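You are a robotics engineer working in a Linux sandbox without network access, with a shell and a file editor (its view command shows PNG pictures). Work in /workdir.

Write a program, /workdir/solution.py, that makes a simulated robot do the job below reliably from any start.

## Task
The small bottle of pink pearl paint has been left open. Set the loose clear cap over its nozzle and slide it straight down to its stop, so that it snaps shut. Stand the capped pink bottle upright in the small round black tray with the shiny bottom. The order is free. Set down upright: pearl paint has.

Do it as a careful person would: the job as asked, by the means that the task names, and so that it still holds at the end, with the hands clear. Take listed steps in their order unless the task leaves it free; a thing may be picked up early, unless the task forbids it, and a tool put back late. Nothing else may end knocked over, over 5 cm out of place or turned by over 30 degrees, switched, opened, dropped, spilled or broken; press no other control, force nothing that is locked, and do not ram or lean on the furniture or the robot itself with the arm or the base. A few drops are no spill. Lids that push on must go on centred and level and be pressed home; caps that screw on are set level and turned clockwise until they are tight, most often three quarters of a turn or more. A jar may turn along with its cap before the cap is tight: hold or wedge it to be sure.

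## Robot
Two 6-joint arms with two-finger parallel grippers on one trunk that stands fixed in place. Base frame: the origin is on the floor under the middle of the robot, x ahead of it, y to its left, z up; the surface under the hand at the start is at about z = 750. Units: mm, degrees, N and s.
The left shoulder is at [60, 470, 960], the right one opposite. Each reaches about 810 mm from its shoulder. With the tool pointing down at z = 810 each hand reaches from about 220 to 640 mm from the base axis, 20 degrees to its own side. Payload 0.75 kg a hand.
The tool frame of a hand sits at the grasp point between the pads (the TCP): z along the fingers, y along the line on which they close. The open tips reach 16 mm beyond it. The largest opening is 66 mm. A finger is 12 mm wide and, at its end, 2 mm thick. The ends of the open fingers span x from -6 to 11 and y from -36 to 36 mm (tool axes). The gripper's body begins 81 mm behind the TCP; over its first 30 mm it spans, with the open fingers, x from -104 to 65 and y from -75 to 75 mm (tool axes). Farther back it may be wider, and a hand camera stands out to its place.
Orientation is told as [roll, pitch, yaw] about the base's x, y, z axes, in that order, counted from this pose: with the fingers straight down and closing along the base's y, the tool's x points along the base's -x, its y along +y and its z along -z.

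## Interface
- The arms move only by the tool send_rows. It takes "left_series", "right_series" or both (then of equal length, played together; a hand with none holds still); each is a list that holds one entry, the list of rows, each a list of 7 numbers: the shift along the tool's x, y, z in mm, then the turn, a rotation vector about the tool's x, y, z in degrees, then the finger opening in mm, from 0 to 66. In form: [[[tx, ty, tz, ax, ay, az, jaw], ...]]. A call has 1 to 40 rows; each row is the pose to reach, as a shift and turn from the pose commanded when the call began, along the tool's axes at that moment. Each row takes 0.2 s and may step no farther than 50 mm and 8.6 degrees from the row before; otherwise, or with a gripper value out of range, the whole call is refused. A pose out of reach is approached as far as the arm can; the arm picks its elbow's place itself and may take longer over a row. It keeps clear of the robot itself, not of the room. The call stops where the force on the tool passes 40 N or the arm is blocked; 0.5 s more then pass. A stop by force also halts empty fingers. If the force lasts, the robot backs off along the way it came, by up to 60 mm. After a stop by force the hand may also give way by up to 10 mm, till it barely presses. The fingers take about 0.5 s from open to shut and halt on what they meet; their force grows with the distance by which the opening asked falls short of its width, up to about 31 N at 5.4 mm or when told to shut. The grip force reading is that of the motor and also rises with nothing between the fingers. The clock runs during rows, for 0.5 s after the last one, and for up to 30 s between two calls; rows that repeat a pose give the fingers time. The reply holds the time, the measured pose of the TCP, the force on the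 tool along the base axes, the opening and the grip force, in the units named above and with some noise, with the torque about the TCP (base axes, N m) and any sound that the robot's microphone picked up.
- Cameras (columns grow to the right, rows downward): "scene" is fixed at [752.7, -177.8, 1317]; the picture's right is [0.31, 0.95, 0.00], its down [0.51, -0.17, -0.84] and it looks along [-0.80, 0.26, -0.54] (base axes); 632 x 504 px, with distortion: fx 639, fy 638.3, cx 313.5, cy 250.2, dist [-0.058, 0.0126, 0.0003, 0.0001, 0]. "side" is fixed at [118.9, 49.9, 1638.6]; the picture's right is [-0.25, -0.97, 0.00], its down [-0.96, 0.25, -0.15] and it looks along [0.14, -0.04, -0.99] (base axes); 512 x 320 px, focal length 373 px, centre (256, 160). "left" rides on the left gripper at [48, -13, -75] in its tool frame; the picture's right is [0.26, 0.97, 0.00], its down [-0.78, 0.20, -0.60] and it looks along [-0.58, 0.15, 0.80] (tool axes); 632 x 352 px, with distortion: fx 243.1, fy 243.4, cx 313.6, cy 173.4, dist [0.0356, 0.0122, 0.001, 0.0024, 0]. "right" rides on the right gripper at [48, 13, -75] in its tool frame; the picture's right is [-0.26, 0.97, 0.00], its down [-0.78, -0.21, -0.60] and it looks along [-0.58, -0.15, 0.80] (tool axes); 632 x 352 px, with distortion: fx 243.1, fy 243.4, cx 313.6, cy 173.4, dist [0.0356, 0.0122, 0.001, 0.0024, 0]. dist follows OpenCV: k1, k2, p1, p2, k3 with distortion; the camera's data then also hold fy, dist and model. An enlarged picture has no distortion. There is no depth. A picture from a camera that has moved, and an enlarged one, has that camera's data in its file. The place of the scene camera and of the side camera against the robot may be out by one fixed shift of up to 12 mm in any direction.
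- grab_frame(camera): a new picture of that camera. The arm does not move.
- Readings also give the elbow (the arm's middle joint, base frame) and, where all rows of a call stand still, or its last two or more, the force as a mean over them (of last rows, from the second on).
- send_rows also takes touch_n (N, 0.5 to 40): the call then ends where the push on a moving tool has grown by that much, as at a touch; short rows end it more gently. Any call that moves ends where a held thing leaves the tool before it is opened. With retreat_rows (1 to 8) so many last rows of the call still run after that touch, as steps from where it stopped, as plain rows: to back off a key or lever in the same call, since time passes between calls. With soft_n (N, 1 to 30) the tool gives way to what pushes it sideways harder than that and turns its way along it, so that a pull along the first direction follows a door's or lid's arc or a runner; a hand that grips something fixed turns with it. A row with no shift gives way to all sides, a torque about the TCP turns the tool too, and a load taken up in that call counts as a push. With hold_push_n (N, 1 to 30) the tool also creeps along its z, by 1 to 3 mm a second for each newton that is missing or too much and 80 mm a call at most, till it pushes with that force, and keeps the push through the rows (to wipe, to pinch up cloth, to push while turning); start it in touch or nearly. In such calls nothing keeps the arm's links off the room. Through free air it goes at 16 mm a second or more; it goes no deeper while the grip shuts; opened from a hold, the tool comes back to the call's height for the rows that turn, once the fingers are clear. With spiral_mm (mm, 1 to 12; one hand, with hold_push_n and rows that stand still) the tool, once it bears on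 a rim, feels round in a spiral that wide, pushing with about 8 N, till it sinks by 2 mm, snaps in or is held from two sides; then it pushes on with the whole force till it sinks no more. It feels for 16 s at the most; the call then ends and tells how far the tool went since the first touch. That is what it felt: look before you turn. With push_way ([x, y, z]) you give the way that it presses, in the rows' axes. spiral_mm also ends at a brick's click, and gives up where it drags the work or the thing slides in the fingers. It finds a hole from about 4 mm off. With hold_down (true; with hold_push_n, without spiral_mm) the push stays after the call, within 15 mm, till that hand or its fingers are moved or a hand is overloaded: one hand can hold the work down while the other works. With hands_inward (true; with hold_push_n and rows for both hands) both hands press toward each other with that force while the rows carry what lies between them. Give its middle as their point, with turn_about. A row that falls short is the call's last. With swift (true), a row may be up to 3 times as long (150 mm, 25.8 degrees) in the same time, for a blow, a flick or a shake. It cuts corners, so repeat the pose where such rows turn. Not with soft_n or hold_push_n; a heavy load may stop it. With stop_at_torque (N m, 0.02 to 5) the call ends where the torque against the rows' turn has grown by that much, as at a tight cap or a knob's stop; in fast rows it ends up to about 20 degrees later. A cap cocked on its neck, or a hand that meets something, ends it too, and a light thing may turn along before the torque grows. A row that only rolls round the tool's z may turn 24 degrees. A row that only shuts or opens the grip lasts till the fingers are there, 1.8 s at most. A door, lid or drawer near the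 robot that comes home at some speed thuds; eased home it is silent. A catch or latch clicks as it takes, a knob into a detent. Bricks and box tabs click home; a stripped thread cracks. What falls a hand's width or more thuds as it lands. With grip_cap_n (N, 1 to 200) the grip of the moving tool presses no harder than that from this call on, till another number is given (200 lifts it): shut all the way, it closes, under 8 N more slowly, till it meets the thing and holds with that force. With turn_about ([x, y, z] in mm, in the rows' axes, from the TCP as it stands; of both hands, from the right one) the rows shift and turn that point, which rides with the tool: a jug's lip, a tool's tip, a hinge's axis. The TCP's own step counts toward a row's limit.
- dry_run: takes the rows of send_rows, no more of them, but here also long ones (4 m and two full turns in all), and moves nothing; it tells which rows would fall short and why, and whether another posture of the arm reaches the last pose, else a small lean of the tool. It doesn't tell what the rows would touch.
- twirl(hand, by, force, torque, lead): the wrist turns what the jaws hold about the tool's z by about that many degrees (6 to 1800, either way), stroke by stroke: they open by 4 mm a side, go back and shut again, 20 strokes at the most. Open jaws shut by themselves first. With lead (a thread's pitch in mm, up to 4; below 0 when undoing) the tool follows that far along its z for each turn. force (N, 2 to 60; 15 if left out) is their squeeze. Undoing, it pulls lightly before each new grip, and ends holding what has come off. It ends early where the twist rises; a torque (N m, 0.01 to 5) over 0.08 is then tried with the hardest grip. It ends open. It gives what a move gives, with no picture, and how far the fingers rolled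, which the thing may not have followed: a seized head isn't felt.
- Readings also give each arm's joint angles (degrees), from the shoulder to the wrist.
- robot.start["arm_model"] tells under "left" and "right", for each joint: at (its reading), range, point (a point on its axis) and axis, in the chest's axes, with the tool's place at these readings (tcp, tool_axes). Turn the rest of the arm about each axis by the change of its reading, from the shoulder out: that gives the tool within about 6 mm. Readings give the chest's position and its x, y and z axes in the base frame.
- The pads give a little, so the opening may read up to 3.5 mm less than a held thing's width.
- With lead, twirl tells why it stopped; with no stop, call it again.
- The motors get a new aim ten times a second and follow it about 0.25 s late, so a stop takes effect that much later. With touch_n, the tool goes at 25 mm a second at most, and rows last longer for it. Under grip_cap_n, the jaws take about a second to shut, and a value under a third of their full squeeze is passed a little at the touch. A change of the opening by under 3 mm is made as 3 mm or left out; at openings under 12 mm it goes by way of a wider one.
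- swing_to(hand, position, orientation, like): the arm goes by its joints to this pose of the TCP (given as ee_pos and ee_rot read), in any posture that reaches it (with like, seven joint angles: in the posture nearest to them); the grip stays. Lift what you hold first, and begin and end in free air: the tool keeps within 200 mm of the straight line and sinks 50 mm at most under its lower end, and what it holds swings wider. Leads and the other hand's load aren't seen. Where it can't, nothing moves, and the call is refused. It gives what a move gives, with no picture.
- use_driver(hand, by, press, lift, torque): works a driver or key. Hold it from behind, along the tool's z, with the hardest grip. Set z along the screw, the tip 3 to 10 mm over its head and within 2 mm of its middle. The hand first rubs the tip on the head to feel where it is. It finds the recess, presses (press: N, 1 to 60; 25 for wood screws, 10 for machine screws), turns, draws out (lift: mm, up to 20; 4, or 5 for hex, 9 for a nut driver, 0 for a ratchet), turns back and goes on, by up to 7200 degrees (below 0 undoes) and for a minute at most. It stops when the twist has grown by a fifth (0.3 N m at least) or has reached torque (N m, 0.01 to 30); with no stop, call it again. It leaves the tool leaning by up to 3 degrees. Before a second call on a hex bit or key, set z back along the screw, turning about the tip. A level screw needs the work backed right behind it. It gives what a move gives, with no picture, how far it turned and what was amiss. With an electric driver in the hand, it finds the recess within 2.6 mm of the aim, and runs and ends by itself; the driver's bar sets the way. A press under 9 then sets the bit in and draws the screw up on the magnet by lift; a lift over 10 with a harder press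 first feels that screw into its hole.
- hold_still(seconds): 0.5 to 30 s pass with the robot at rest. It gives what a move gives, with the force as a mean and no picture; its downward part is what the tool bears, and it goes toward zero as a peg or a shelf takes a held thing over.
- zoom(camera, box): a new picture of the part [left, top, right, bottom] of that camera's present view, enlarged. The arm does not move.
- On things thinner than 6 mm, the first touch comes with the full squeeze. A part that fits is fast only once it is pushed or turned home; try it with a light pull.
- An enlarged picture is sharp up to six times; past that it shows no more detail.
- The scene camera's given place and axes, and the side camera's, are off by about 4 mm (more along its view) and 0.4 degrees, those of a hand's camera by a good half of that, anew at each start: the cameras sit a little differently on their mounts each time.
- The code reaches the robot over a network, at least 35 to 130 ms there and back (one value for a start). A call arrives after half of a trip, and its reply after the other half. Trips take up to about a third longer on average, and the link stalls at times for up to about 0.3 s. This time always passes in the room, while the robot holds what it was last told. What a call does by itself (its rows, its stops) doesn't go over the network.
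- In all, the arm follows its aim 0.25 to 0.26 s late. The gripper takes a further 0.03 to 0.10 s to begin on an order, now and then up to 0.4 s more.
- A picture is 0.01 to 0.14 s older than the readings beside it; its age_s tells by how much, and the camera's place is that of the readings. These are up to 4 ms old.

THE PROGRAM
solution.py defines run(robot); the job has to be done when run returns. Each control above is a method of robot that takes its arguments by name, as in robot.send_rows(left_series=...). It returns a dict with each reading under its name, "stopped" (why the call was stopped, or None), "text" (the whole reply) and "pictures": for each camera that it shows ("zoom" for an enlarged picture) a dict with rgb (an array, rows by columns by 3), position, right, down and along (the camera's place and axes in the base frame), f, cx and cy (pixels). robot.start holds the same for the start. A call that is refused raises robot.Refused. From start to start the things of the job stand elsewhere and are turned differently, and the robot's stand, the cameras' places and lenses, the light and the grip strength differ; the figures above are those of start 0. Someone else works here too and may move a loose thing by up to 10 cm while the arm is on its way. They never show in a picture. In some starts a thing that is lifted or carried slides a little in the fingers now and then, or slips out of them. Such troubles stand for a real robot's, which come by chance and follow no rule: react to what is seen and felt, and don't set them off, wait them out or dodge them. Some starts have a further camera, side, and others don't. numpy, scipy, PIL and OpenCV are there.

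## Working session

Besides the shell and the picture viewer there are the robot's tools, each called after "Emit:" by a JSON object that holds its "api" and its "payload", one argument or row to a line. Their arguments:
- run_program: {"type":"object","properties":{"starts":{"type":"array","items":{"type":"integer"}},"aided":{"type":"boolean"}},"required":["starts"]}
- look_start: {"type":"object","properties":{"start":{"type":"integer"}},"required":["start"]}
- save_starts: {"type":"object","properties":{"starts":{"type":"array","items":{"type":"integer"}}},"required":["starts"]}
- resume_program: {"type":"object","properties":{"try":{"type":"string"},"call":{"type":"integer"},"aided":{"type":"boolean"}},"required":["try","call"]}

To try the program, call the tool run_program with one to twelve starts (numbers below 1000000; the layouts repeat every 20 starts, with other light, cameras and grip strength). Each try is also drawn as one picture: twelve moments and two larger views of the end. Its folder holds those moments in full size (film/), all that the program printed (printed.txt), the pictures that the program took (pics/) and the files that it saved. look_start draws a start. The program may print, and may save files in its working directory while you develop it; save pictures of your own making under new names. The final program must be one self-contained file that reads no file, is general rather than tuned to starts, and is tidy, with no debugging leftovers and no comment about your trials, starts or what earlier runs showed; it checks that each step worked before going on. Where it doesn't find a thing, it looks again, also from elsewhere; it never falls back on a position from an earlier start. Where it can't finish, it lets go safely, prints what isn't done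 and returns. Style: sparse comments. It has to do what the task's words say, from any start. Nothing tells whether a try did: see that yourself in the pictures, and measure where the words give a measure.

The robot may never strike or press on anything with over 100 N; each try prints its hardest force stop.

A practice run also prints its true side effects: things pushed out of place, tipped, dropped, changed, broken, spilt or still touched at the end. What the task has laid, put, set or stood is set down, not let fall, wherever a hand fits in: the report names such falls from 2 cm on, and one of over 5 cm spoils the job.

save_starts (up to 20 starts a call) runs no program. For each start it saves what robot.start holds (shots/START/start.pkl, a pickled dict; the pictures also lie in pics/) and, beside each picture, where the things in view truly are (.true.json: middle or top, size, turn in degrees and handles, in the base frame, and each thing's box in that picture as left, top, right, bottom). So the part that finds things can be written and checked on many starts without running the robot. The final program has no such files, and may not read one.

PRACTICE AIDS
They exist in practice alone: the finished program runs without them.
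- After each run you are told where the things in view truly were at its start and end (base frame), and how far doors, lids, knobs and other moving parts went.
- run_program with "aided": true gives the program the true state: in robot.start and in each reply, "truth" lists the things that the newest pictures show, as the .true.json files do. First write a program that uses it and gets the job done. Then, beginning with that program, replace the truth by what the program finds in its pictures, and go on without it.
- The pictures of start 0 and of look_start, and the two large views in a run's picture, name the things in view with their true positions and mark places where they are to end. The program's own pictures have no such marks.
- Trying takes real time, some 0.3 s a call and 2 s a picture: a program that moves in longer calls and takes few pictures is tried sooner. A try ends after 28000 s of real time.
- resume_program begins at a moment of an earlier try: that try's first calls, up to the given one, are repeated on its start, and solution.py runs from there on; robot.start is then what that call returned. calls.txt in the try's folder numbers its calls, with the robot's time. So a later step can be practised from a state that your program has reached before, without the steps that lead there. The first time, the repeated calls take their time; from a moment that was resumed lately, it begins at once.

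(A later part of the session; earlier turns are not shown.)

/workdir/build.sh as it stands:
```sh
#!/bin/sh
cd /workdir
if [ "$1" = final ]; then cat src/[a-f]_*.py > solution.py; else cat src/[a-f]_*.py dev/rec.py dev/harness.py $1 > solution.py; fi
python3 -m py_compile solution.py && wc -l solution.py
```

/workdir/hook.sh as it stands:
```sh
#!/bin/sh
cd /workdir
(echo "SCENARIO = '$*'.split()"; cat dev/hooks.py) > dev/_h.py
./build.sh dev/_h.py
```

```bash
cd /workdir && cat src/f_*.py
```

```text
# ---------------------------------------------------------------- the job

TRAY_FLOOR = TABLE + 2
BETWEEN_ARMS = np.array([320.0, 0.0, TABLE])
LEANING = [turn([a, b, 0]) for a in (0, -4, 4) for b in (0, -4, 4)]
LYING = [turn(a * UP) @ turn([0, 90, 0]) for a in range(0, 360, 12)]
TURNED = [turn(a * UP) for a in range(0, 45, 9)]
SWEEPS = [(140, 1000, (255, 345, 435)), (40, 950, (225, 290, 360, 430)), (250, 970, (235, 310, 390, 470))]

# What a hand holds: the thing in the tool's axes, the opening that it was last seen with, and where it came from.
Load = namedtuple('Load', 'hand held width origin')


class Replan(Exception):
    """Things are not as they were planned for, but their places are known."""


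def convincing(seen, share):
    return seen is not None and seen.share >= share and seen.score > (0.55 if seen.shape is CAP else 0.45)


class Job:
    def __init__(self, robot):
        self.hands = [Hand(robot, 'right'), Hand(robot, 'left')]
        self.scene = Camera(robot, 'scene')
        self.known, self.lost = {}, set()
        self.load = None
        self.cap_tried = self.snapped = self.done = False

    # ---- seeing

    def others(self, *shapes):
        return [seen for seen in self.known.values() if all(seen.shape is not shape for shape in shapes)]

    def knows(self, shape):
        return shape.name in self.known and shape.name not in self.lost

    def off_tray(self, seen):
        return apart(seen.foot, self.known[TRAY.name].foot) if TRAY.name in self.known else np.inf

    def accept(self, camera, seen):
        if isinstance(camera, Hand) and seen.upright and seen.shape.name in GRIP and seen.share > 0.75:
            seen = camera.level(seen, TRAY_FLOOR if self.off_tray(seen) < 35 else TABLE)
        self.known[seen.shape.name] = seen
        self.lost.discard(seen.shape.name)
        return seen

    def identify(self, camera, shape, spot, reach, share, cover):
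        """Looks closely at a spot for the shape, standing or lying."""
        span = np.linalg.norm(np.vstack(shape.parts) - shape.middle, axis=1).max()
        points = spot + span * np.vstack([np.eye(3), -np.eye(3)]) * [1, 1, 0 if shape is TRAY else 1]
        view = camera.look(points, reach)
        if view is None:
            return None
        if shape is TRAY:
            starts = [spot + reach * np.array([x, y, 0]) for x in (0, -0.6, 0.6) for y in (0, -0.6, 0.6)]
            fits = [match(view, shape, start, TURNED, reach / 2, [20, 20, 3, 0.3, 0.3, 8], cover) for start in starts]
        else:
            high, low = (view.lift(view.project(spot), TABLE + z) for z in (shape.middle[2], 0.8 * girth(shape)))
            doubt = [20, 20, 10, 6, 6, 10]
            flat = match(view, shape, low, LYING, reach, doubt, cover, tries=2)
            fits = [match(view, shape, high, LEANING, reach, [20, 20, 15, 4, 4, 4], cover), flat]
            if flat and shape is not CAP:  # the label fits either way round
                foot, axes = flat.foot + sum(LABEL) * flat.axis, flat.axes * [1, -1, -1]
                fits.append(refine(view, shape, foot, axes, [*view.fingers, *cover], doubt))
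            tolerance = 12 + 0.05 * np.linalg.norm(spot - view.place)
            fits = [seen for seen in fits if seen and abs((seen.middle - (high if seen.upright else low))[2]) < tolerance]
        beside = [*cover, *(cloud for other in self.others(CAP, TRAY) for cloud in other.clouds)]
        ranked = [(likeness(view, seen, beside), seen) for seen in fits if convincing(seen, share)]
        return max([(0.0, None)] + ranked, key=lambda pair: pair[0])[1]

    def scan(self, camera, shapes, cover=()):
        """Searches a camera's whole view for the shapes."""
        view = None
        for shape in shapes:
            if view is None:
                view = camera.look()
                view.fingers += list(cover)
            for spot in candidates(view, shape)[:3 if shape is CAP else 2]:
                seen = self.identify(camera, shape, spot, 30 if shape is TRAY else 10, 0.4, cover)
                if seen and (shape is not CAP or clearance(seen.middle[None], self.others(CAP, TRAY)) > 2):
                    self.accept(camera, seen)
                    view = None
                    break

    def survey(self, wanted):
        """Passes the hands over the table until the wanted shape, and if possible the others, are known."""
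        def missing():
            shapes = [BOTTLE, TRAY, OTHER_BOTTLE] + ([] if self.snapped else [CAP])
            return [shape for shape in shapes if not self.knows(shape)]

        for y, z, xs in SWEEPS:
            for hand in self.hands:
                for x in xs:
                    place, R = np.array([x, hand.sign * y, z], float), tool_axes(-15 * hand.sign)
                    if missing() and hand.arm.slack(*hand.raw(place, R)) > 15:
                        self.travel(hand, place, R)
                        hand.grip(66)
                        hand.calibrate()
                        self.scan(hand, missing())
            if missing():
                self.park(*self.hands)
                self.scan(self.scene, missing())
            if self.knows(wanted):
                return

    def find(self, shape):
        if not self.knows(shape):
            self.survey(shape)
        if not self.knows(shape):
            raise Setback(f'the {shape.name} cannot be found')
        return self.known[shape.name]

    def track(self, hand, seen, reach, cover=()):
        """Fits a thing again close to where it is expected."""
        view = hand.look(np.vstack(seen.clouds), reach)
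        again = view and match(view, seen.shape, seen.middle, [seen.axes], reach, [10, 10, 8, 4, 4, 4], cover)
        if not convincing(again, 0.3):
            self.lost.add(seen.shape.name)
            raise Setback(f'the {seen.shape.name} is lost from sight')
        return again

    def locate(self, hand, seen):
        """Finds a thing on arriving above it, also if it has been moved meanwhile."""
        name = seen.shape.name
        cover = hand.to_room(self.load.held).clouds if self.load else []
        if seen.shape is TRAY:
            cover += [cloud for other in self.others(CAP, TRAY) for cloud in other.clouds]
        again = self.identify(hand, seen.shape, seen.middle, 22, 0.25 if seen.shape is TRAY else 0.4, cover)
        if again:
            return self.accept(hand, again)
        self.lost.add(name)
        for camera in (hand, self.scene):
            self.scan(camera, [seen.shape], cover)
            if self.knows(seen.shape):
                return self.known[name]
        raise Setback(f'the {name} is no longer where it was')

    def confirm(self, hand, seen):
        again = self.locate(hand, seen)
        if apart(again.middle, seen.middle) > 35 or angle_between(again.axis, seen.axis) > 20:
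            raise Replan
        return again

    def wears_cap(self, hand, bottle):
        """Under the clear cap the nozzle looks much paler than the bottle's shoulder."""
        view = hand.look(np.vstack(bottle.clouds), 5)
        if view is None:
            raise Replan
        return (ring_colour(view, bottle, 12.6, 44) - ring_colour(view, bottle, 3.0, 74))[PINK] > 0.19

    def weigh_up(self):
        """Measures anew how the thing sits in the fingers."""
        hand, held, width, _ = self.load
        if hand.opening < 6:
            raise Setback(f'the {held.shape.name} has slipped out')
        seen, R = hand.to_room(held), hand.pose()[1]
        shape = held.shape._replace(parts=held.shape.parts[:3])  # without the nozzle, which the cap may veil
        view = hand.look(np.vstack(seen.clouds), 8)
        behind = [cloud for other in self.others(TRAY) for cloud in other.clouds]
        doubt = [4, 1, 4, 1.5, 10, 1.5]
        best = view and refine(view, shape, seen.foot, seen.axes, view.fingers + behind, doubt, R)
        steady = abs(hand.opening - width) < 0.6
        if view and not (steady and best and best.score > 0.77):
            swings = [turn(a * R[:, 1]) @ seen.axes for a in (0, -8, 8, -16, 16, -28, 28)]
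            for drop in np.array([0, 0.2, 0.4, 0.6]) * shape.middle[2]:
                slid = match(view, shape, seen.middle - drop * UP, swings, 5, doubt, behind, R, tries=2)
                if convincing(slid, 0.7 * best.share if best else 0.3) and slid.score > (best.score if best else 0) + 0.05:
                    best = slid
        best = best and best._replace(shape=held.shape)
        if convincing(best, 0.2):
            self.load = self.load._replace(held=hand.to_tool(best), width=hand.opening)
        elif not steady:
            raise Setback(f'the {held.shape.name} has shifted in the fingers')

    # ---- moving

    def free_spots(self, shape, near):
        """Places between the arms with room around them, nearest first."""
        spots = [np.array([x, y, TABLE], float) for x in range(270, 391, 30) for y in range(-150, 151, 30)]
        spots = [spot for spot in spots if all(apart(spot, seen.middle) > 85 for seen in self.others(shape))]
        return sorted(spots, key=lambda spot: apart(spot, near))

    def lift(self, hand):
        p = hand.pose()[0]
        if p[2] < CRUISE - 6:
            hand.go(at_height(p, CRUISE))

    def park(self, *hands):
        for hand in hands:
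            home = np.array([300.0, 380.0 * hand.sign, 1000.0])
            if not hand.aim_known or np.linalg.norm(hand.pose()[0] - home) > 40:
                if hand.pose()[0][2] < 925:
                    hand.shift((945 - hand.pose()[0][2]) * UP)
                hand.swing(home, tool_axes(-15 * hand.sign))

    def travel(self, hand, p, R):
        self.park(*(other for other in self.hands if other is not hand or not hand.aim_known))
        self.lift(hand)
        hand.go(p, R)

    def approach(self, hand, seen, p, R):
        """Brings the hand above the pose (p, R) and finds the thing again from there."""
        self.travel(hand, way_in(p, R)[0], R)
        hand.grip(66)
        hand.calibrate()
        self.scan(hand, [shape for shape in (BOTTLE, OTHER_BOTTLE) if shape is not seen.shape])
        return self.confirm(hand, seen)

    def pick(self, hand, seen, R, part=lambda seen: seen):
        """Grips a thing, or that part of it, with the thing kept in view on the way down."""
        def follow(again):
            nonlocal seen, R
            if not seen.upright:
                R = turn((azimuth(again.axis) - azimuth(seen.axis)) * UP) @ R
            seen = again
            return grip_place(part(seen), R)

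        shape = part(seen).shape
        opening = GRIP[shape.name].opening
        p = follow(self.approach(hand, seen, grip_place(part(seen), R), R))
        if clearance(p + gripper_points(opening) @ R.T, self.others(CAP, seen.shape)) < 1:
            raise Replan
        hand.grip(opening)
        for place, tolerance in zip(way_in(p, R), (6.0, 2.5)):
            hand.settle(place, R, tolerance, step=10)
        p = follow(self.accept(hand, self.track(hand, seen, 10)))
        for _ in range(4):
            hand.settle(p, R, 0.9, step=10)
            p = follow(self.track(hand, seen, 6))
            if np.linalg.norm(p - hand.pose()[0]) < 1.8:
                break
        hand.grip(0)
        if hand.opening < 2 * girth(shape) - 7.5:
            raise Setback(f'the fingers missed the {shape.name}')
        self.load = Load(hand, hand.to_tool(part(seen)), hand.opening, at_height(seen.middle, TABLE))
        self.known.pop(shape.name, None)
        return seen

    def stance_at(self, goal, others):
        """The easiest axes for holding the load in the place and attitude of the goal; None if there are none."""
        effort, R = best_stance(self.load.hand, goal, tilt_of(self.load.held.axis), others)
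        return R if effort < np.inf else None

    def new_stance(self, goal, others):
        R = self.stance_at(goal, others)
        if R is None:
            raise Setback(f'the {self.load.hand.name} hand cannot get to the new place')
        return R

    def hold_over(self, goal, R, height=0.0):
        """The tool's pose, near those axes, that holds the load that high above the goal and in its attitude."""
        held = self.load.held
        slop = max(GRIP[held.shape.name].leans) if goal.foot[2] < TABLE + 20 else 0
        axis = R @ held.axis
        R = turn(unit(np.cross(axis, goal.axis)) * max(0, angle_between(axis, goal.axis) - slop)) @ R
        return goal.foot + height * UP - R @ held.foot, R

    def carry(self, goal, R):
        """Takes the load above the goal, as low as what stands in the way allows, and checks it after each leg."""
        hand, held, *_ = self.load
        seen = hand.to_room(held)
        height, room = (TABLE + 30, 35) if seen.upright and goal.upright else (TABLE + 45, 90)
        way = np.linspace(at_height(seen.middle, TABLE + 45), at_height(goal.middle, TABLE + 45), 20)
        if BOTTLE.name in self.lost or clearance(way, self.others(TRAY, CAP)) < room:
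            height = TABLE + 112
        hand.go(hand.pose()[0] + max(0.0, height - seen.foot[2]) * UP, step=8)
        for _ in range(8):
            self.weigh_up()
            p, R = self.hold_over(goal, R, height - goal.foot[2])
            legs = 1 + np.linalg.norm(p - hand.pose()[0]) // 70
            hand.go(*hand.part_way(p, R, 1 / legs), step=10)
            if legs == 1:
                break
        self.weigh_up()

    def set_down(self, goal, R, gap=5.0):
        """Lowers the load into the place and attitude of the goal, feeling for the last gap, lets go and leaves."""
        hand = self.load.hand
        p, R = self.hold_over(goal, R)
        hand.go(p + (gap + 9) * UP, R, step=8)
        hand.settle(p + gap * UP, R, 1.5, step=8)
        if not hand.bear_down(p, R, 3.0, p[2] - 12) or hand.pose()[0][2] > p[2] + 8:
            raise Setback(f'the {goal.shape.name} did not touch down where it should')
        self.known[goal.shape.name] = goal
        self.let_go(hand)

    def let_go(self, hand):
        self.load = None
        hand.go(load=0)
        hand.grip(hand.opening + 20)
        p, R = hand.pose()
        hand.go(way_in(p, R)[1], R, step=8)
        self.lift(hand)
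        hand.grip(66)

    # ---- the steps

    def restand(self, seen):
        """Stands a thing between the arms, or lays it so that it can be stood up next; False if no hand can."""
        shape, others = seen.shape, self.others(seen.shape)

        def plan_for(start, goal):
            return best_carry(self.hands, start, goal, others, others)

        near = BETWEEN_ARMS if seen.upright else np.clip(seen.middle, [300, -120, 0], [340, 120, TABLE])
        options = []
        for rank, spot in enumerate(self.free_spots(shape, near)[:8]):
            plan = plan_for(seen, standing(shape, spot))
            options += [(plan.effort + 2 * rank, plan)] if plan else []
            if seen.upright and options:
                break
            for yaw in () if seen.upright else (45, -45):
                plan = plan_for(seen, lying(shape, spot, yaw))
                then = plan and plan_for(plan.goal, standing(shape, spot))
                options += [(plan.effort + then.effort + 15 + 2 * rank, plan)] if then else []
        if not options:
            return False
        _, hand, first, last, goal = min(options, key=lambda option: option[0])[1]
        self.pick(hand, seen, first)
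        self.carry(goal, last)
        self.set_down(goal, last, gap=9.0)
        self.locate(hand, goal)
        return True

    def rearrange(self, *things):
        """Moves the first of these things that a hand can get at to a better place."""
        if not any(self.restand(seen) for seen in things):
            self.lost.add(things[0].shape.name)
            raise Setback(f'no hand can get at the {things[0].shape.name}')

    def seat_stance(self, bottle):
        """A plan for holding the cap on that bottle, or None."""
        others = self.others(CAP, BOTTLE)
        return best_carry(self.hands, cap_on(bottle), cap_on(bottle), others, others)

    def cap_bottle(self, cap, bottle):
        plan = cap.upright and best_carry(self.hands, cap, cap_on(bottle), self.others(CAP), self.others(CAP, BOTTLE))
        if not plan:
            return self.rearrange(cap, bottle) if self.seat_stance(bottle) else self.rearrange(bottle)
        hand, R = plan.hand, plan.last
        self.pick(hand, cap, plan.first)
        self.cap_tried = True
        self.lift(hand)
        for _ in range(4):
            p, R = self.hold_over(cap_on(standing(BOTTLE, bottle.foot)), R, 46)
            hand.go(p - 20 * at_height(R[:, 2], 0), R)
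            before, bottle = bottle, self.locate(hand, bottle)
            if not bottle.upright:
                raise Setback('the pink bottle has fallen')
            if apart(bottle.foot, before.foot) < 8:
                break
            R = self.new_stance(cap_on(standing(BOTTLE, bottle.foot)), self.others(CAP, BOTTLE))
        self.weigh_up()
        for height in (32, 24, 24, 24, 24):
            hand.settle(*self.hold_over(cap_on(bottle), R, height), 0.8 if height < 30 else 4.0, step=8)
            if abs(hand.opening - self.load.width) > 0.6:
                self.weigh_up()
            bottle = self.accept(hand, self.track(hand, bottle, 8, hand.to_room(self.load.held).clouds))
            cap = hand.to_room(self.load.held)
            if height < 30 and apart(cap.foot, bottle.foot) < 1.2 and angle_between(cap.axis, UP) < 1.5:
                break
        p, R = self.hold_over(cap_on(bottle), R)
        hand.settle(p + 12 * UP, R, 0.9, step=4)
        again = self.track(hand, bottle, 6, hand.to_room(self.load.held).clouds)
        if apart(again.foot, bottle.foot) > 4 or not again.upright:
            raise Setback('the nozzle has not gone into the cap')
        hand.settle(p + 4 * UP, R, 0.9, step=3)
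        self.press(bottle, R)

    def press(self, bottle, R):
        """Presses the held cap home, harder each time, until the bottle follows a light pull."""
        hand, held, *_ = self.load
        p, R = self.hold_over(cap_on(bottle), R)
        self.load = None
        for push in (16.0, 23.0, 30.0):
            hand.bear_down(p, R, push, p[2] - 5)
            hand.go(load=0)
            seated = hand.pose()[0]
            for _ in range(3):
                if hand.pose()[0][2] < seated[2] + 5.5:
                    hand.go(seated + 8 * UP, R, step=3, load=0)
            try:
                raised = self.track(hand, bottle, 10, hand.to_room(held).clouds)
            finally:
                hand.bear_down(seated, R, 3.0, seated[2] - 5)
            self.snapped = raised.foot[2] > bottle.foot[2] + 3.5
            if self.snapped:
                return self.let_go(hand)
        raise Setback('the cap does not snap shut')

    def look_at(self, bottle):
        """Brings a hand above the standing bottle, ready to take its cap."""
        plan = self.seat_stance(bottle)
        if plan is None:
            self.rearrange(bottle)
            raise Replan
        hand, R = plan.hand, plan.first
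        return hand, R, self.approach(hand, bottle, grip_place(cap_on(bottle), R), R)

    def deliver(self, bottle, tray):
        goal = standing(BOTTLE, at_height(tray.foot, TRAY_FLOOR))
        others = self.others(BOTTLE)
        plan = best_carry(self.hands, bottle, goal, others, others)
        if plan is None:
            return self.rearrange(bottle)
        hand, R = plan.hand, plan.last
        self.pick(hand, bottle, plan.first)
        for _ in range(4):
            self.carry(goal, R)
            tray = self.locate(hand, tray)
            before, goal = goal, standing(BOTTLE, at_height(tray.foot, TRAY_FLOOR))
            if apart(goal.foot, before.foot) < 8:
                break
            R = self.new_stance(goal, self.others(BOTTLE))
        self.set_down(goal, R)
        self.inspect(hand, self.confirm(hand, goal))

    def inspect(self, hand, bottle):
        self.snapped = self.wears_cap(hand, bottle)
        self.confirm(hand, self.known[TRAY.name])
        self.done = self.snapped and bottle.upright and self.off_tray(bottle) < 18

    def advance(self):
        """Does the next thing that is needed."""
        bottle = self.find(BOTTLE)
        if not bottle.upright:
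            return self.rearrange(bottle)
        if self.snapped:
            tray = self.find(TRAY)
            if self.off_tray(bottle) >= 18:
                return self.deliver(bottle, tray)
            hand, _, bottle = self.look_at(bottle)
            return self.inspect(hand, bottle)
        if self.cap_tried and not self.knows(CAP):
            hand, R, bottle = self.look_at(bottle)
            if self.wears_cap(hand, bottle):
                return self.press(self.pick(hand, bottle, R, cap_on), R)
        self.cap_bottle(self.find(CAP), self.find(BOTTLE))

    def put_back(self):
        """Sets the load down where it came from, or else at the nearest free place."""
        hand, held, _, origin = self.load
        self.load = self.load._replace(width=hand.opening)
        if not hand.aim_known:
            p, R = hand.pose()
            hand.swing(p + 25 * UP, R)
        seen = hand.to_room(held)
        for spot in [origin] + self.free_spots(held.shape, seen.middle):
            goal = standing(held.shape, spot) if seen.axis[2] > 0.7 else lying(held.shape, spot, azimuth(seen.axis))
            R = self.stance_at(goal, self.others(held.shape))
            if R is not None:
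                self.carry(goal, R)
                return self.set_down(goal, R, gap=12.0)

    def free_hands(self):
        """Lowers what may still be held until it rests, lets go and takes the hands away."""
        load, self.load = self.load, None
        if load and load.hand.opening > 6:
            load.hand.bear_down(*load.hand.pose(), 3.0, TABLE + 10)
        for hand in self.hands:
            if hand.jaw == 0 or hand.pose()[0][2] < CRUISE - 15:
                hand.grip(np.clip(hand.opening + 20, 30, 66))
                hand.shift(-42 * hand.pose()[1][:, 2])
        self.park(*self.hands)

    def recover(self):
        if self.load and self.load.hand.opening > 6:
            self.put_back()
        self.free_hands()

    def left_undone(self):
        bottle = self.known.get(BOTTLE.name)
        steps = {'the cap is not snapped onto the pink bottle': self.snapped,
                 'the pink bottle is not standing in the tray': bottle and bottle.upright and self.off_tray(bottle) < 18}
        return [text for text, holds in steps.items() if not holds] or ['the result could not be checked']


def run(robot):
    job = Job(robot)
    step, setbacks = job.advance, 0
    for _ in range(60):
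        try:
            step()
            step = job.advance
        except Replan:
            step = job.advance
        except (Setback, robot.Refused) as trouble:
            print(f'Setback: {trouble}.')
            step, setbacks = job.recover, setbacks + 1
        if job.done or setbacks > 10:
            break
    for _ in range(3):
        try:
            job.free_hands()
            break
        except (Setback, robot.Refused) as trouble:
            print(f'Setback: {trouble}.')
    print('The pink bottle stands capped in the tray.' if job.done else f'Not done: {"; ".join(job.left_undone())}.')
```

```bash
cd /workdir && cat dev/hooks.py dev/harness.py dev/lg.sh
```

```text
_init = Job.__init__
def _init2(self, robot):
    _init(self, robot)
    self.rng = np.random.default_rng(int(robot.start['pictures']['scene']['rgb'].sum()))
    self.todo = set(SCENARIO)
Job.__init__ = _init2
def _once(self, name):
    if name in self.todo:
        self.todo.discard(name); _say('## HOOK', name); print('HOOK', name); return True
def _shift(self, seen):
    for _ in range(100):
        s = seen._replace(foot=seen.foot + self.rng.uniform(50, 100) * heading(self.rng.uniform(0, 360)))
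        if 230 < s.foot[0] < 500 and all(apart(s.foot, o.foot) > (70 if TRAY in (o.shape, s.shape) else 45) for o in self.others(seen.shape)): break
    self.known[s.shape.name] = s; _say('## shift', s.shape.name, s.foot - seen.foot)
    return s
def _fumble(self, hand):
    hand.grip(hand.opening + 16); hand.send([hand.aim] * 4)
    p = hand.pose()[0]
    hand.go(p + (45 if hand.opening > 30 else 25) * UP, step=20)
    hand.grip(0)
_cap_bottle = Job.cap_bottle
def _cap_bottle2(self, cap, bottle):
    if _once(self, 'moved_cap'): cap = _shift(self, cap)
    if _once(self, 'moved_bottle'): bottle = _shift(self, bottle)
    return _cap_bottle(self, cap, bottle)
Job.cap_bottle = _cap_bottle2
_deliver = Job.deliver
def _deliver2(self, bottle, tray):
    if _once(self, 'moved_tray'): tray = _shift(self, tray)
    if _once(self, 'moved_bottle2'): bottle = _shift(self, bottle)
    if _once(self, 'tip_bottle'):
        others = self.others(BOTTLE)
        _, hand, R0, R, _ = best_carry(self.hands, bottle, bottle, others, others)
        self.pick(hand, bottle, R0)
        hand.go(hand.pose()[0] + 14 * UP)
        p, R = hand.pose()
        for _ in range(50):
            R1 = turn(42 * heading(self.rng.uniform(0, 360))) @ R
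            q = hand.arm.posture(p, R1)
            if q is not None and q[4] > 30 and hand.arm.slack(p, R1) > 25 and R1[2, 2] < -0.7 and abs(R1[2, 1]) < 0.3: break
        hand.go(p, R1)
        _fumble(self, hand)
        self.weigh_up()
    return _deliver(self, bottle, tray)
Job.deliver = _deliver2
_weigh = Job.weigh_up
def _weigh2(self):
    hand, held, *_ = self.load
    if held.shape is BOTTLE and self.off_tray(hand.to_room(held)) < 62 and _once(self, 'drop_rim'):
        tray = self.known[TRAY.name]; seen = hand.to_room(held)
        goal = at_height(tray.foot, seen.foot[2]) + self.rng.uniform(38, 52) * unit(at_height(seen.foot - tray.foot, 0))
        hand.settle(hand.pose()[0] + goal - seen.foot, hand.pose()[1], 2)
        _fumble(self, hand)
    return _weigh(self)
Job.weigh_up = _weigh2
_lift = Job.lift
def _lift2(self, hand):
    if self.load and self.load.held.shape is CAP and _once(self, 'drop_cap'):
        p, R = hand.pose()
        hand.go(p + 40 * UP)
        for _ in range(50):
            R1 = turn(35 * heading(self.rng.uniform(0, 360))) @ R
            q = hand.arm.posture(p + 40 * UP, R1)
            if q is not None and q[4] > 30 and hand.arm.slack(p + 40 * UP, R1) > 25: break
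        hand.go(p + 40 * UP, R1)
        _fumble(self, hand)
        self.weigh_up()
    return _lift(self, hand)
Job.lift = _lift2
_press = Job.press
def _press2(self, bottle, R):
    if _once(self, 'loose_cap'):
        hand = self.load.hand
        hand.go(hand.pose()[0] + 5 * UP)
        _fumble(self, hand)
        self.weigh_up()
    return _press(self, bottle, R)
Job.press = _press2

import os, sys, traceback
_run = run
_match = match
_L = open('log.txt', 'w')
def _say(*a):
    print('%6.1f' % _R.t, len(_R.log), *a, file=_L, flush=True)
_n = [0]; _F = []
_refine = refine
def _show(view, shape, s, cover, who):
    _n[0] += 1
    _F.append(dict(n=_n[0], call=len(_R.log), who=who, name=shape.name, place=view.place, axes=view.axes, f=view.f, centre=view.centre, fingers=view.fingers, cover=cover, fit=s and (s.foot, s.axes, s.score, s.share)))
    im = (255 * (view.rgb / 255.) ** 0.7).astype('uint8').copy()
    if s is not None:
        b, n, sg = outline(view, s.shape, s.foot, s.axes, cover)
        for u in view.project(s.foot + b @ s.axes.T):
            cv2.circle(im, (int(round(u[0])), int(round(u[1]))), 1, (0, 255, 0), -1)
    cv2.putText(im, '%d %s %s %s' % (_n[0], shape.name, who, s and '%.2f %.2f' % (s.score, s.share)), (5, 40), 0, 0.6, (255, 255, 0), 1)
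    cv2.imwrite('fit%03d.jpg' % _n[0], im[..., ::-1])
    _say('  fit', _n[0], shape.name, who, s and '%.2f %.2f foot %s axis %s' % (s.score, s.share, s.foot, np.degrees(s.axis)))
def match(view, shape, middle, guesses, reach, doubt, cover=(), frame=np.eye(3), tries=1):
    s = _match(view, shape, middle, guesses, reach, doubt, cover, frame, tries)
    if shape is TRAY and (s is None or s.score < 0.45 or _F[-1]['name'] == 'tray' and _F[-1]['call'] == len(_R.log) and _F[-1]['fit'][2] > s.score - 0.02): return s
    _show(view, shape, s, list(view.fingers) + list(cover), sys._getframe(1).f_code.co_name)
    return s
def refine(view, shape, origin, axes, cover, doubt, frame=np.eye(3)):
    s = _refine(view, shape, origin, axes, cover, doubt, frame)
    if sys._getframe(1).f_code.co_name == 'weigh_up': _show(view, shape, s, cover, 'kept')
    return s
_go = Hand.go
def _go2(self, p=None, R=None, step=14.0, load=None):
    q0 = self.joints()
    try:
        _go(self, p, R, step, load)
    finally:
        here = self.pose()[0]; q = self.joints(); c = self.arm.inverse(*self.aim, q)
        _say('go', self.name[0], here, 'err', None if p is None else here - p, 'F', self.read('wrist_force'), 'jaw', self.opening, '' if load is None else 'load %.1f dq %s lag %s' % (load, np.round(q - q0, 2).tolist(), c is not None and np.round(q - c, 2).tolist()), self.reading['stopped'] or '')
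Hand.go = _go2
def _wrap(cls, name):
    f = getattr(cls, name)
    def g(self, *a, **k):
        T = things(_R.truth) if _R.truth else {}
        _say('>>', name, *['%s %s' % (n, T[n]) for n in ('cap', 'bottle', 'tray') if n in T])
        try:
            return f(self, *a, **k)
        except Exception as e:
            _say('!!', name, type(e).__name__, e)
            raise
    setattr(cls, name, g)
for _k in ('survey', 'pick', 'press', 'carry', 'deliver', 'set_down', 'let_go', 'cap_bottle', 'restand', 'recover', 'inspect', 'look_at', 'put_back', 'free_hands', 'rearrange'):
    if hasattr(Job, _k): _wrap(Job, _k)
def run(robot):
    global _R
    np.set_printoptions(suppress=True, precision=1, linewidth=250)
    _R = Recorder(robot)
    try:
        _run(_R)
    finally:
        pickle.dump(_F, open('fits.pkl', 'wb'))
        for name, kw, r in _R.log:
            if r.get('stopped') or 'click' in r.get('text', '') or 'thud' in r.get('text', ''): _say('TEXT', r.get('t'), r['text'][:400].replace('\n', ' | '))
_like = likeness
def likeness(view, seen, cover):
    v = _like(view, seen, cover)
    if seen.shape is CAP or not v: _say('  like', seen.shape.name, 'up' if seen.upright else 'lying', '%.2f' % v)
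    return v
#!/bin/sh
grep -vE "weigh_up|load [0-9]|>> (rearr|cap_b|free_h|let_go|carry)" runs/$1/log.txt | sed -E 's/ F \[[^]]*\]//' | cut -c1-170
```

```bash
cd /workdir && cp -r src src_v5 && ./hook.sh moved_cap moved_bottle moved_tray moved_bottle2 loose_cap
```

```text
1429 solution.py
```

Emit:
{"api": "run_program", "payload": {
  "starts": [127,128,129,130,131,132],
  "aided": true
}}

```text
start 127: the program ran to its end; ended at 341 s after 324 calls; force stops 0; side effects: none; picture: runs/029_start127/film.png
truly, at the start (base frame, mm): pearl paint bottle middle [332.0, -155.0, 791.0], turned -144.0 degrees; paint tray top [402.0, 21.0, 752.0], turned -24.0 degrees; pearl paint cap middle [410.0, 200.0, 826.0], turned -90.0 degrees; paint tray middle [402.0, 21.0, 756.0], turned -24.0 degrees; pearl paint bottle middle [410.0, 200.0, 791.0], turned -90.0 degrees; chiffon rosette middle [458.0, -331.0, 755.0]; chiffon rosette middle [467.0, -270.0, 755.0]; old card front middle [555.0, -415.0, 750.0], turned -94.0 degrees; pearl paint cap middle [370.0, -170.0, 760.0], turned -90.0 degrees; chiffon ribbon middle [462.0, -598.0, 750.0], its own corners [[434.0, -486.0, 750.0], [434.0, -708.0, 751.0], [484.0, -710.0, 750.0], [484.0, -488.0, 750.0]], 100% lying open; glitter glue cap middle [675.0, -305.0, 826.0], turned -102.0 degrees; paper pad middle [514.0, 246.0, 752.0], turned -109.0 degrees; left trim rosette middle [611.0, 49.0, 760.0]; coloured pencil middle [628.0, -321.0, 753.0], turned -168.0 degrees; middle trim rosette middle [621.0, 13.0, 761.0]; card blank middle [620.0, -535.0, 750.0], turned -87.0 degrees
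truly, at the end (base frame, mm): pearl paint bottle middle [332.0, -155.0, 791.0], turned -144.0 degrees; paint tray top [402.0, 21.0, 752.0], turned -24.0 degrees; pearl paint cap middle [410.0, 200.0, 826.0], turned -90.0 degrees; chiffon rosette middle [458.0, -331.0, 755.0]; pearl paint bottle middle [410.0, 200.0, 791.0], turned -90.0 degrees; chiffon rosette middle [467.0, -270.0, 755.0]; pearl paint cap middle [370.0, -170.0, 760.0], turned -90.0 degrees; punch lever middle [568.0, 425.0, 806.0], turned to -0.0 degrees (shut 0.0, open 20.0); punch ram middle [565.0, 425.0, 786.0], slid to -0.0 (shut 0.0, open 16.0); paper pad middle [514.0, 246.0, 752.0], turned -109.0 degrees; card strip middle [505.0, 515.0, 750.0], turned -86.0 degrees; circle punch middle [535.0, 405.0, 775.0], turned -90.0 degrees; old card front middle [555.0, -415.0, 750.0], turned -94.0 degrees; chiffon ribbon middle [462.0, -598.0, 750.0], its own corners [[434.0, -486.0, 750.0], [434.0, -708.0, 751.0], [484.0, -710.0, 750.0], [484.0, -488.0, 750.0]], 100% lying open; card kit pack middle [562.0, 271.0, 756.0], turned -109.0 degrees; coloured pencil middle [628.0, -321.0, 753.0], turned -168.0 degrees
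truly, parts that move: punch lever turns from 0 (shut) to 20 (open) degrees: -0 at the start, -0 to -0 on the way, -0 at the end; punch ram slides from 0 (shut) to 16 (open) mm: -0 at the start, -0 to -0 on the way, -0 at the end
HOOK moved_cap
HOOK moved_bottle
Setback: the cap is no longer where it was.
Setback: the cap is no longer where it was.
Setback: the cap is lost from sight.
Setback: the cap is no longer where it was.
Setback: the cap is no longer where it was.
Setback: the cap is no longer where it was.
Setback: the cap is no longer where it was.
Setback: the cap is no longer where it was.
Setback: the cap is no longer where it was.
Setback: the cap is lost from sight.
Setback: the cap is lost from sight.
Not done: the cap is not snapped onto the pink bottle; the pink bottle is not standing in the tray.

start 128: the program ran to its end; ended at 214 s after 176 calls; force stops 0; side effects: none; picture: runs/029_start128/film.png
truly, at the start (base frame, mm): pearl paint bottle middle [274.0, -131.0, 791.0], turned 14.0 degrees; paint tray top [322.0, 66.0, 752.0], turned 20.0 degrees; pearl paint cap middle [360.0, 250.0, 826.0], turned -90.0 degrees; paint tray middle [322.0, 66.0, 756.0], turned 20.0 degrees; glitter glue cap middle [625.0, -255.0, 826.0], turned -102.0 degrees; chiffon rosette middle [408.0, -281.0, 755.0]; chiffon rosette middle [416.0, -220.0, 755.0]; old card front middle [505.0, -365.0, 750.0], turned -94.0 degrees; pearl paint bottle middle [360.0, 250.0, 791.0], turned -90.0 degrees; coloured pencil middle [578.0, -271.0, 753.0], turned -168.0 degrees; glitter glue bottle middle [625.0, -255.0, 791.0], turned -102.0 degrees; glitter glue cap middle [688.0, -275.0, 826.0], turned -102.0 degrees; glitter glue cap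 middle [700.0, -335.0, 826.0], turned -102.0 degrees; pearl paint cap middle [320.0, -120.0, 760.0], turned -90.0 degrees; left trim rosette middle [561.0, 99.0, 760.0]; glitter glue bottle middle [688.0, -275.0, 791.0], turned -102.0 degrees
truly, at the end (base frame, mm): pearl paint bottle middle [321.0, 63.0, 793.0], turned -17.0 degrees; paint tray top [322.0, 66.0, 752.0], turned 20.0 degrees; pearl paint cap middle [360.0, 250.0, 826.0], turned -90.0 degrees; pearl paint bottle middle [360.0, 250.0, 791.0], turned -90.0 degrees; chiffon rosette middle [408.0, -281.0, 755.0]; paper pad middle [464.0, 296.0, 752.0], turned -110.0 degrees; chiffon rosette middle [416.0, -220.0, 755.0]; chiffon ribbon middle [412.0, -548.0, 750.0], its own corners [[384.0, -436.0, 750.0], [384.0, -658.0, 751.0], [434.0, -661.0, 750.0], [434.0, -438.0, 750.0]], 100% lying open; card kit pack middle [512.0, 321.0, 756.0], turned -110.0 degrees; old card front middle [505.0, -365.0, 750.0], turned -94.0 degrees; circle punch middle [485.0, 455.0, 775.0], turned -90.0 degrees; card strip middle [455.0, 565.0, 750.0], turned -86.0 degrees; pearl paint cap middle [321.0, 63.0, 827.0], turned -101.0 degrees; cream rosette middle [586.0, 323.0, 767.0]; card blank middle [570.0, -485.0, 750.0], turned -87.0 degrees; coloured pencil middle [578.0, -271.0, 753.0], turned -168.0 degrees
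truly, parts that move: punch ram slides from 0 (shut) to 16 (open) mm: -0 at the start, -0 to -0 on the way, -0 at the end; front flap turns from 0 (shut) to 175 (open) degrees: -0 at the start, -0 to -0 on the way, -0 at the end
HOOK moved_cap
HOOK moved_bottle
HOOK loose_cap
Setback: the cap has slipped out.
HOOK moved_tray
HOOK moved_bottle2
The pink bottle stands capped in the tray.

start 129: the program ran to its end; ended at 217 s after 179 calls; force stops 0; side effects: none; picture: runs/029_start129/film.png
truly, at the start (base frame, mm): pearl paint bottle middle [360.0, -37.0, 791.0], turned -49.0 degrees; paint tray top [389.0, 102.0, 752.0], turned -54.0 degrees; pearl paint cap middle [410.0, 200.0, 826.0], turned -90.0 degrees; paint tray middle [389.0, 102.0, 756.0], turned -54.0 degrees; pearl paint bottle middle [410.0, 200.0, 791.0], turned -90.0 degrees; paper pad middle [514.0, 246.0, 752.0], turned -109.0 degrees; pearl paint cap middle [370.0, -170.0, 760.0], turned -90.0 degrees; left trim rosette middle [611.0, 49.0, 760.0]; middle trim rosette middle [621.0, 13.0, 761.0]; card kit pack middle [562.0, 271.0, 756.0], turned -109.0 degrees; right trim rosette middle [633.0, -24.0, 762.0]; sunflower card middle [608.0, -99.0, 751.0], turned -92.0 degrees; front flap middle [672.0, 34.0, 760.0], turned to -0.0 degrees (shut 0.0, open 175.0); chipboard tag middle [660.0, 177.0, 756.0], turned -90.0 degrees; sealed kraft envelope middle [609.0, -111.0, 750.0], turned -92.0 degrees; chipboard ring middle [675.0, 163.0, 756.0], turned -90.0 degrees
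truly, at the end (base frame, mm): pearl paint bottle middle [389.0, 101.0, 793.0], turned -24.0 degrees; paint tray top [389.0, 102.0, 752.0], turned -54.0 degrees; pearl paint cap middle [410.0, 200.0, 826.0], turned -90.0 degrees; chiffon rosette middle [458.0, -331.0, 755.0]; pearl paint bottle middle [410.0, 200.0, 791.0], turned -90.0 degrees; chiffon rosette middle [467.0, -270.0, 755.0]; punch lever middle [568.0, 425.0, 806.0], turned to -0.0 degrees (shut 0.0, open 20.0); punch ram middle [565.0, 425.0, 786.0], slid to -0.0 (shut 0.0, open 16.0); pearl paint cap middle [389.0, 101.0, 827.0], turned -116.0 degrees; card strip middle [505.0, 515.0, 750.0], turned -86.0 degrees; circle punch middle [535.0, 405.0, 775.0], turned -90.0 degrees; paper pad middle [514.0, 246.0, 752.0], turned -109.0 degrees; old card front middle [555.0, -415.0, 750.0], turned -94.0 degrees; chiffon ribbon middle [462.0, -598.0, 750.0], its own corners [[434.0, -486.0, 750.0], [434.0, -708.0, 751.0], [484.0, -710.0, 750.0], [484.0, -488.0, 750.0]], 100% lying open; card kit pack middle [562.0, 271.0, 756.0], turned -109.0 degrees; paint tray middle [389.0, 102.0, 756.0], turned -54.0 degrees
truly, parts that move: front flap turns from 0 (shut) to 175 (open) degrees: -0 at the start, -0 to -0 on the way, -0 at the end; punch lever turns from 0 (shut) to 20 (open) degrees: -0 at the start, -0 to -0 on the way, -0 at the end; punch ram slides from 0 (shut) to 16 (open) mm: -0 at the start, -0 to -0 on the way, -0 at the end
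HOOK moved_cap
HOOK moved_bottle
HOOK loose_cap
Setback: the cap has slipped out.
HOOK moved_tray
HOOK moved_bottle2
The pink bottle stands capped in the tray.

start 130: the program ran to its end; ended at 215 s after 169 calls; force stops 0; side effects: none; picture: runs/029_start130/film.png
truly, at the start (base frame, mm): pearl paint bottle middle [375.0, -5.0, 791.0], turned -109.0 degrees; paint tray top [392.0, 192.0, 752.0], turned -18.0 degrees; pearl paint cap middle [460.0, 300.0, 826.0], turned -90.0 degrees; paint tray middle [392.0, 192.0, 756.0], turned -18.0 degrees; pearl paint cap middle [420.0, -70.0, 760.0], turned -90.0 degrees; pearl paint bottle middle [460.0, 300.0, 791.0], turned -90.0 degrees; chiffon rosette middle [516.0, -170.0, 755.0]; chiffon rosette middle [508.0, -231.0, 755.0]; paper pad middle [564.0, 346.0, 752.0], turned -110.0 degrees; left trim rosette middle [661.0, 149.0, 760.0]
truly, at the end (base frame, mm): pearl paint bottle middle [392.0, 192.0, 793.0], turned -90.0 degrees; paint tray top [392.0, 192.0, 752.0], turned -18.0 degrees; pearl paint cap middle [460.0, 300.0, 826.0], turned -90.0 degrees; pearl paint cap middle [392.0, 192.0, 827.0], turned -71.0 degrees; pearl paint bottle middle [460.0, 300.0, 791.0], turned -90.0 degrees; paint tray middle [392.0, 192.0, 756.0], turned -18.0 degrees; chiffon ribbon middle [512.0, -498.0, 750.0], its own corners [[484.0, -386.0, 750.0], [484.0, -608.0, 751.0], [534.0, -611.0, 750.0], [534.0, -388.0, 750.0]], 100% lying open; chiffon rosette middle [508.0, -231.0, 755.0]; paper pad middle [564.0, 346.0, 752.0], turned -110.0 degrees; chiffon rosette middle [516.0, -170.0, 755.0]; card kit pack middle [612.0, 371.0, 756.0], turned -110.0 degrees; old card front middle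 [605.0, -315.0, 750.0], turned -94.0 degrees; punch lever middle [618.0, 525.0, 806.0], turned to -0.0 degrees (shut 0.0, open 20.0); punch ram middle [615.0, 525.0, 786.0], slid to -0.0 (shut 0.0, open 16.0); circle punch middle [585.0, 505.0, 775.0], turned -90.0 degrees; crumpled paper scrap middle [569.0, -600.0, 761.0]
truly, parts that move: punch lever turns from 0 (shut) to 20 (open) degrees: -0 at the start, -0 to -0 on the way, -0 at the end; punch ram slides from 0 (shut) to 16 (open) mm: -0 at the start, -0 to -0 on the way, -0 at the end; front flap turns from 0 (shut) to 175 (open) degrees: -0 at the start, -0 to -0 on the way, -0 at the end
HOOK moved_cap
HOOK moved_bottle
HOOK loose_cap
Setback: the cap has slipped out.
HOOK moved_tray
HOOK moved_bottle2
The pink bottle stands capped in the tray.

start 131: the program ran to its end; ended at 245 s after 198 calls; force stops 0; side effects: none; picture: runs/029_start131/film.png
truly, at the start (base frame, mm): pearl paint bottle middle [407.0, -114.0, 791.0], turned 27.0 degrees; paint tray top [325.0, 58.0, 752.0], turned 176.0 degrees; pearl paint cap middle [460.0, 200.0, 826.0], turned -90.0 degrees; paint tray middle [325.0, 58.0, 756.0], turned 176.0 degrees; pearl paint bottle middle [460.0, 200.0, 791.0], turned -90.0 degrees; pearl paint cap middle [420.0, -170.0, 760.0], turned -90.0 degrees; paper pad middle [564.0, 246.0, 752.0], turned -110.0 degrees; left trim rosette middle [661.0, 49.0, 760.0]; chiffon rosette middle [516.0, -270.0, 755.0]; card kit pack middle [612.0, 271.0, 756.0], turned -110.0 degrees; chiffon rosette middle [508.0, -331.0, 755.0]; middle trim rosette middle [671.0, 13.0, 761.0]; right trim rosette middle [683.0, -25.0, 762.0]; sunflower card middle [658.0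, -99.0, 751.0], turned -92.0 degrees; sealed kraft envelope middle [659.0, -111.0, 750.0], turned -92.0 degrees; chipboard tag middle [710.0, 176.0, 756.0], turned -90.0 degrees
truly, at the end (base frame, mm): pearl paint bottle middle [325.0, 59.0, 793.0], turned 46.0 degrees; paint tray top [325.0, 58.0, 752.0], turned 176.0 degrees; pearl paint cap middle [460.0, 200.0, 826.0], turned -90.0 degrees; chiffon rosette middle [508.0, -331.0, 755.0]; pearl paint bottle middle [460.0, 200.0, 791.0], turned -90.0 degrees; chiffon rosette middle [516.0, -270.0, 755.0]; pearl paint cap middle [325.0, 59.0, 827.0], turned -117.0 degrees; punch lever middle [618.0, 425.0, 806.0], turned to -0.0 degrees (shut 0.0, open 20.0); card strip middle [555.0, 515.0, 750.0], turned -86.0 degrees; paper pad middle [564.0, 246.0, 752.0], turned -110.0 degrees; circle punch middle [585.0, 405.0, 775.0], turned -90.0 degrees; chiffon ribbon middle [512.0, -598.0, 750.0], its own corners [[484.0, -486.0, 750.0], [484.0, -708.0, 751.0], [534.0, -711.0, 750.0], [534.0, -488.0, 750.0]], 100% lying open; old card front middle [605.0, -415.0, 750.0], turned -94.0 degrees; paint tray middle [325.0, 58.0, 756.0], turned 176.0 degrees; card kit pack middle [612.0, 271.0, 756.0], turned -110.0 degrees
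truly, parts that move: punch lever turns from 0 (shut) to 20 (open) degrees: -0 at the start, -0 to -0 on the way, -0 at the end; punch ram slides from 0 (shut) to 16 (open) mm: -0 at the start, -0 to -0 on the way, -0 at the end; front flap turns from 0 (shut) to 175 (open) degrees: -0 at the start, -0 to -0 on the way, -0 at the end
HOOK moved_cap
HOOK moved_bottle
HOOK loose_cap
Setback: the cap has slipped out.
HOOK moved_tray
HOOK moved_bottle2
Setback: the tray is no longer where it was.
The pink bottle stands capped in the tray.

start 132: the program ran to its end; ended at 205 s after 166 calls; force stops 0; side effects: none; picture: runs/029_start132/film.png
truly, at the start (base frame, mm): pearl paint bottle middle [372.0, 33.0, 791.0], turned -158.0 degrees; paint tray top [328.0, 129.0, 752.0], turned -179.0 degrees; paint tray middle [328.0, 129.0, 756.0], turned -179.0 degrees; pearl paint cap middle [510.0, 250.0, 826.0], turned -90.0 degrees; pearl paint cap middle [470.0, -120.0, 760.0], turned -90.0 degrees; pearl paint bottle middle [510.0, 250.0, 791.0], turned -90.0 degrees; chiffon rosette middle [566.0, -220.0, 755.0]
truly, at the end (base frame, mm): pearl paint bottle middle [329.0, 128.0, 793.0], turned -168.0 degrees; paint tray top [328.0, 129.0, 752.0], turned -179.0 degrees; pearl paint cap middle [510.0, 250.0, 826.0], turned -90.0 degrees; pearl paint cap middle [329.0, 128.0, 827.0], turned -78.0 degrees; pearl paint bottle middle [510.0, 250.0, 791.0], turned -90.0 degrees; paint tray middle [328.0, 129.0, 756.0], turned -179.0 degrees; chiffon rosette middle [558.0, -281.0, 755.0]; chiffon rosette middle [566.0, -220.0, 755.0]; chiffon ribbon middle [562.0, -548.0, 750.0], its own corners [[534.0, -436.0, 750.0], [534.0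, -658.0, 751.0], [584.0, -661.0, 750.0], [584.0, -438.0, 750.0]], 100% lying open; paper pad middle [614.0, 296.0, 752.0], turned -110.0 degrees; punch lever middle [668.0, 475.0, 806.0], turned to -0.0 degrees (shut 0.0, open 20.0); punch ram middle [665.0, 475.0, 786.0], slid to -0.0 (shut 0.0, open 16.0); card strip middle [605.0, 565.0, 750.0], turned -86.0 degrees; old card front middle [655.0, -365.0, 750.0], turned -94.0 degrees; card kit pack middle [662.0, 321.0, 756.0], turned -110.0 degrees; circle punch middle [635.0, 455.0, 775.0], turned -90.0 degrees
truly, parts that move: punch lever turns from 0 (shut) to 20 (open) degrees: -0 at the start, -0 to -0 on the way, -0 at the end; punch ram slides from 0 (shut) to 16 (open) mm: -0 at the start, -0 to -0 on the way, -0 at the end; front flap turns from 0 (shut) to 175 (open) degrees: -0 at the start, -0 to -0 on the way, -0 at the end
HOOK moved_cap
HOOK moved_bottle
HOOK loose_cap
Setback: the cap has slipped out.
HOOK moved_tray
HOOK moved_bottle2
The pink bottle stands capped in the tray.
```

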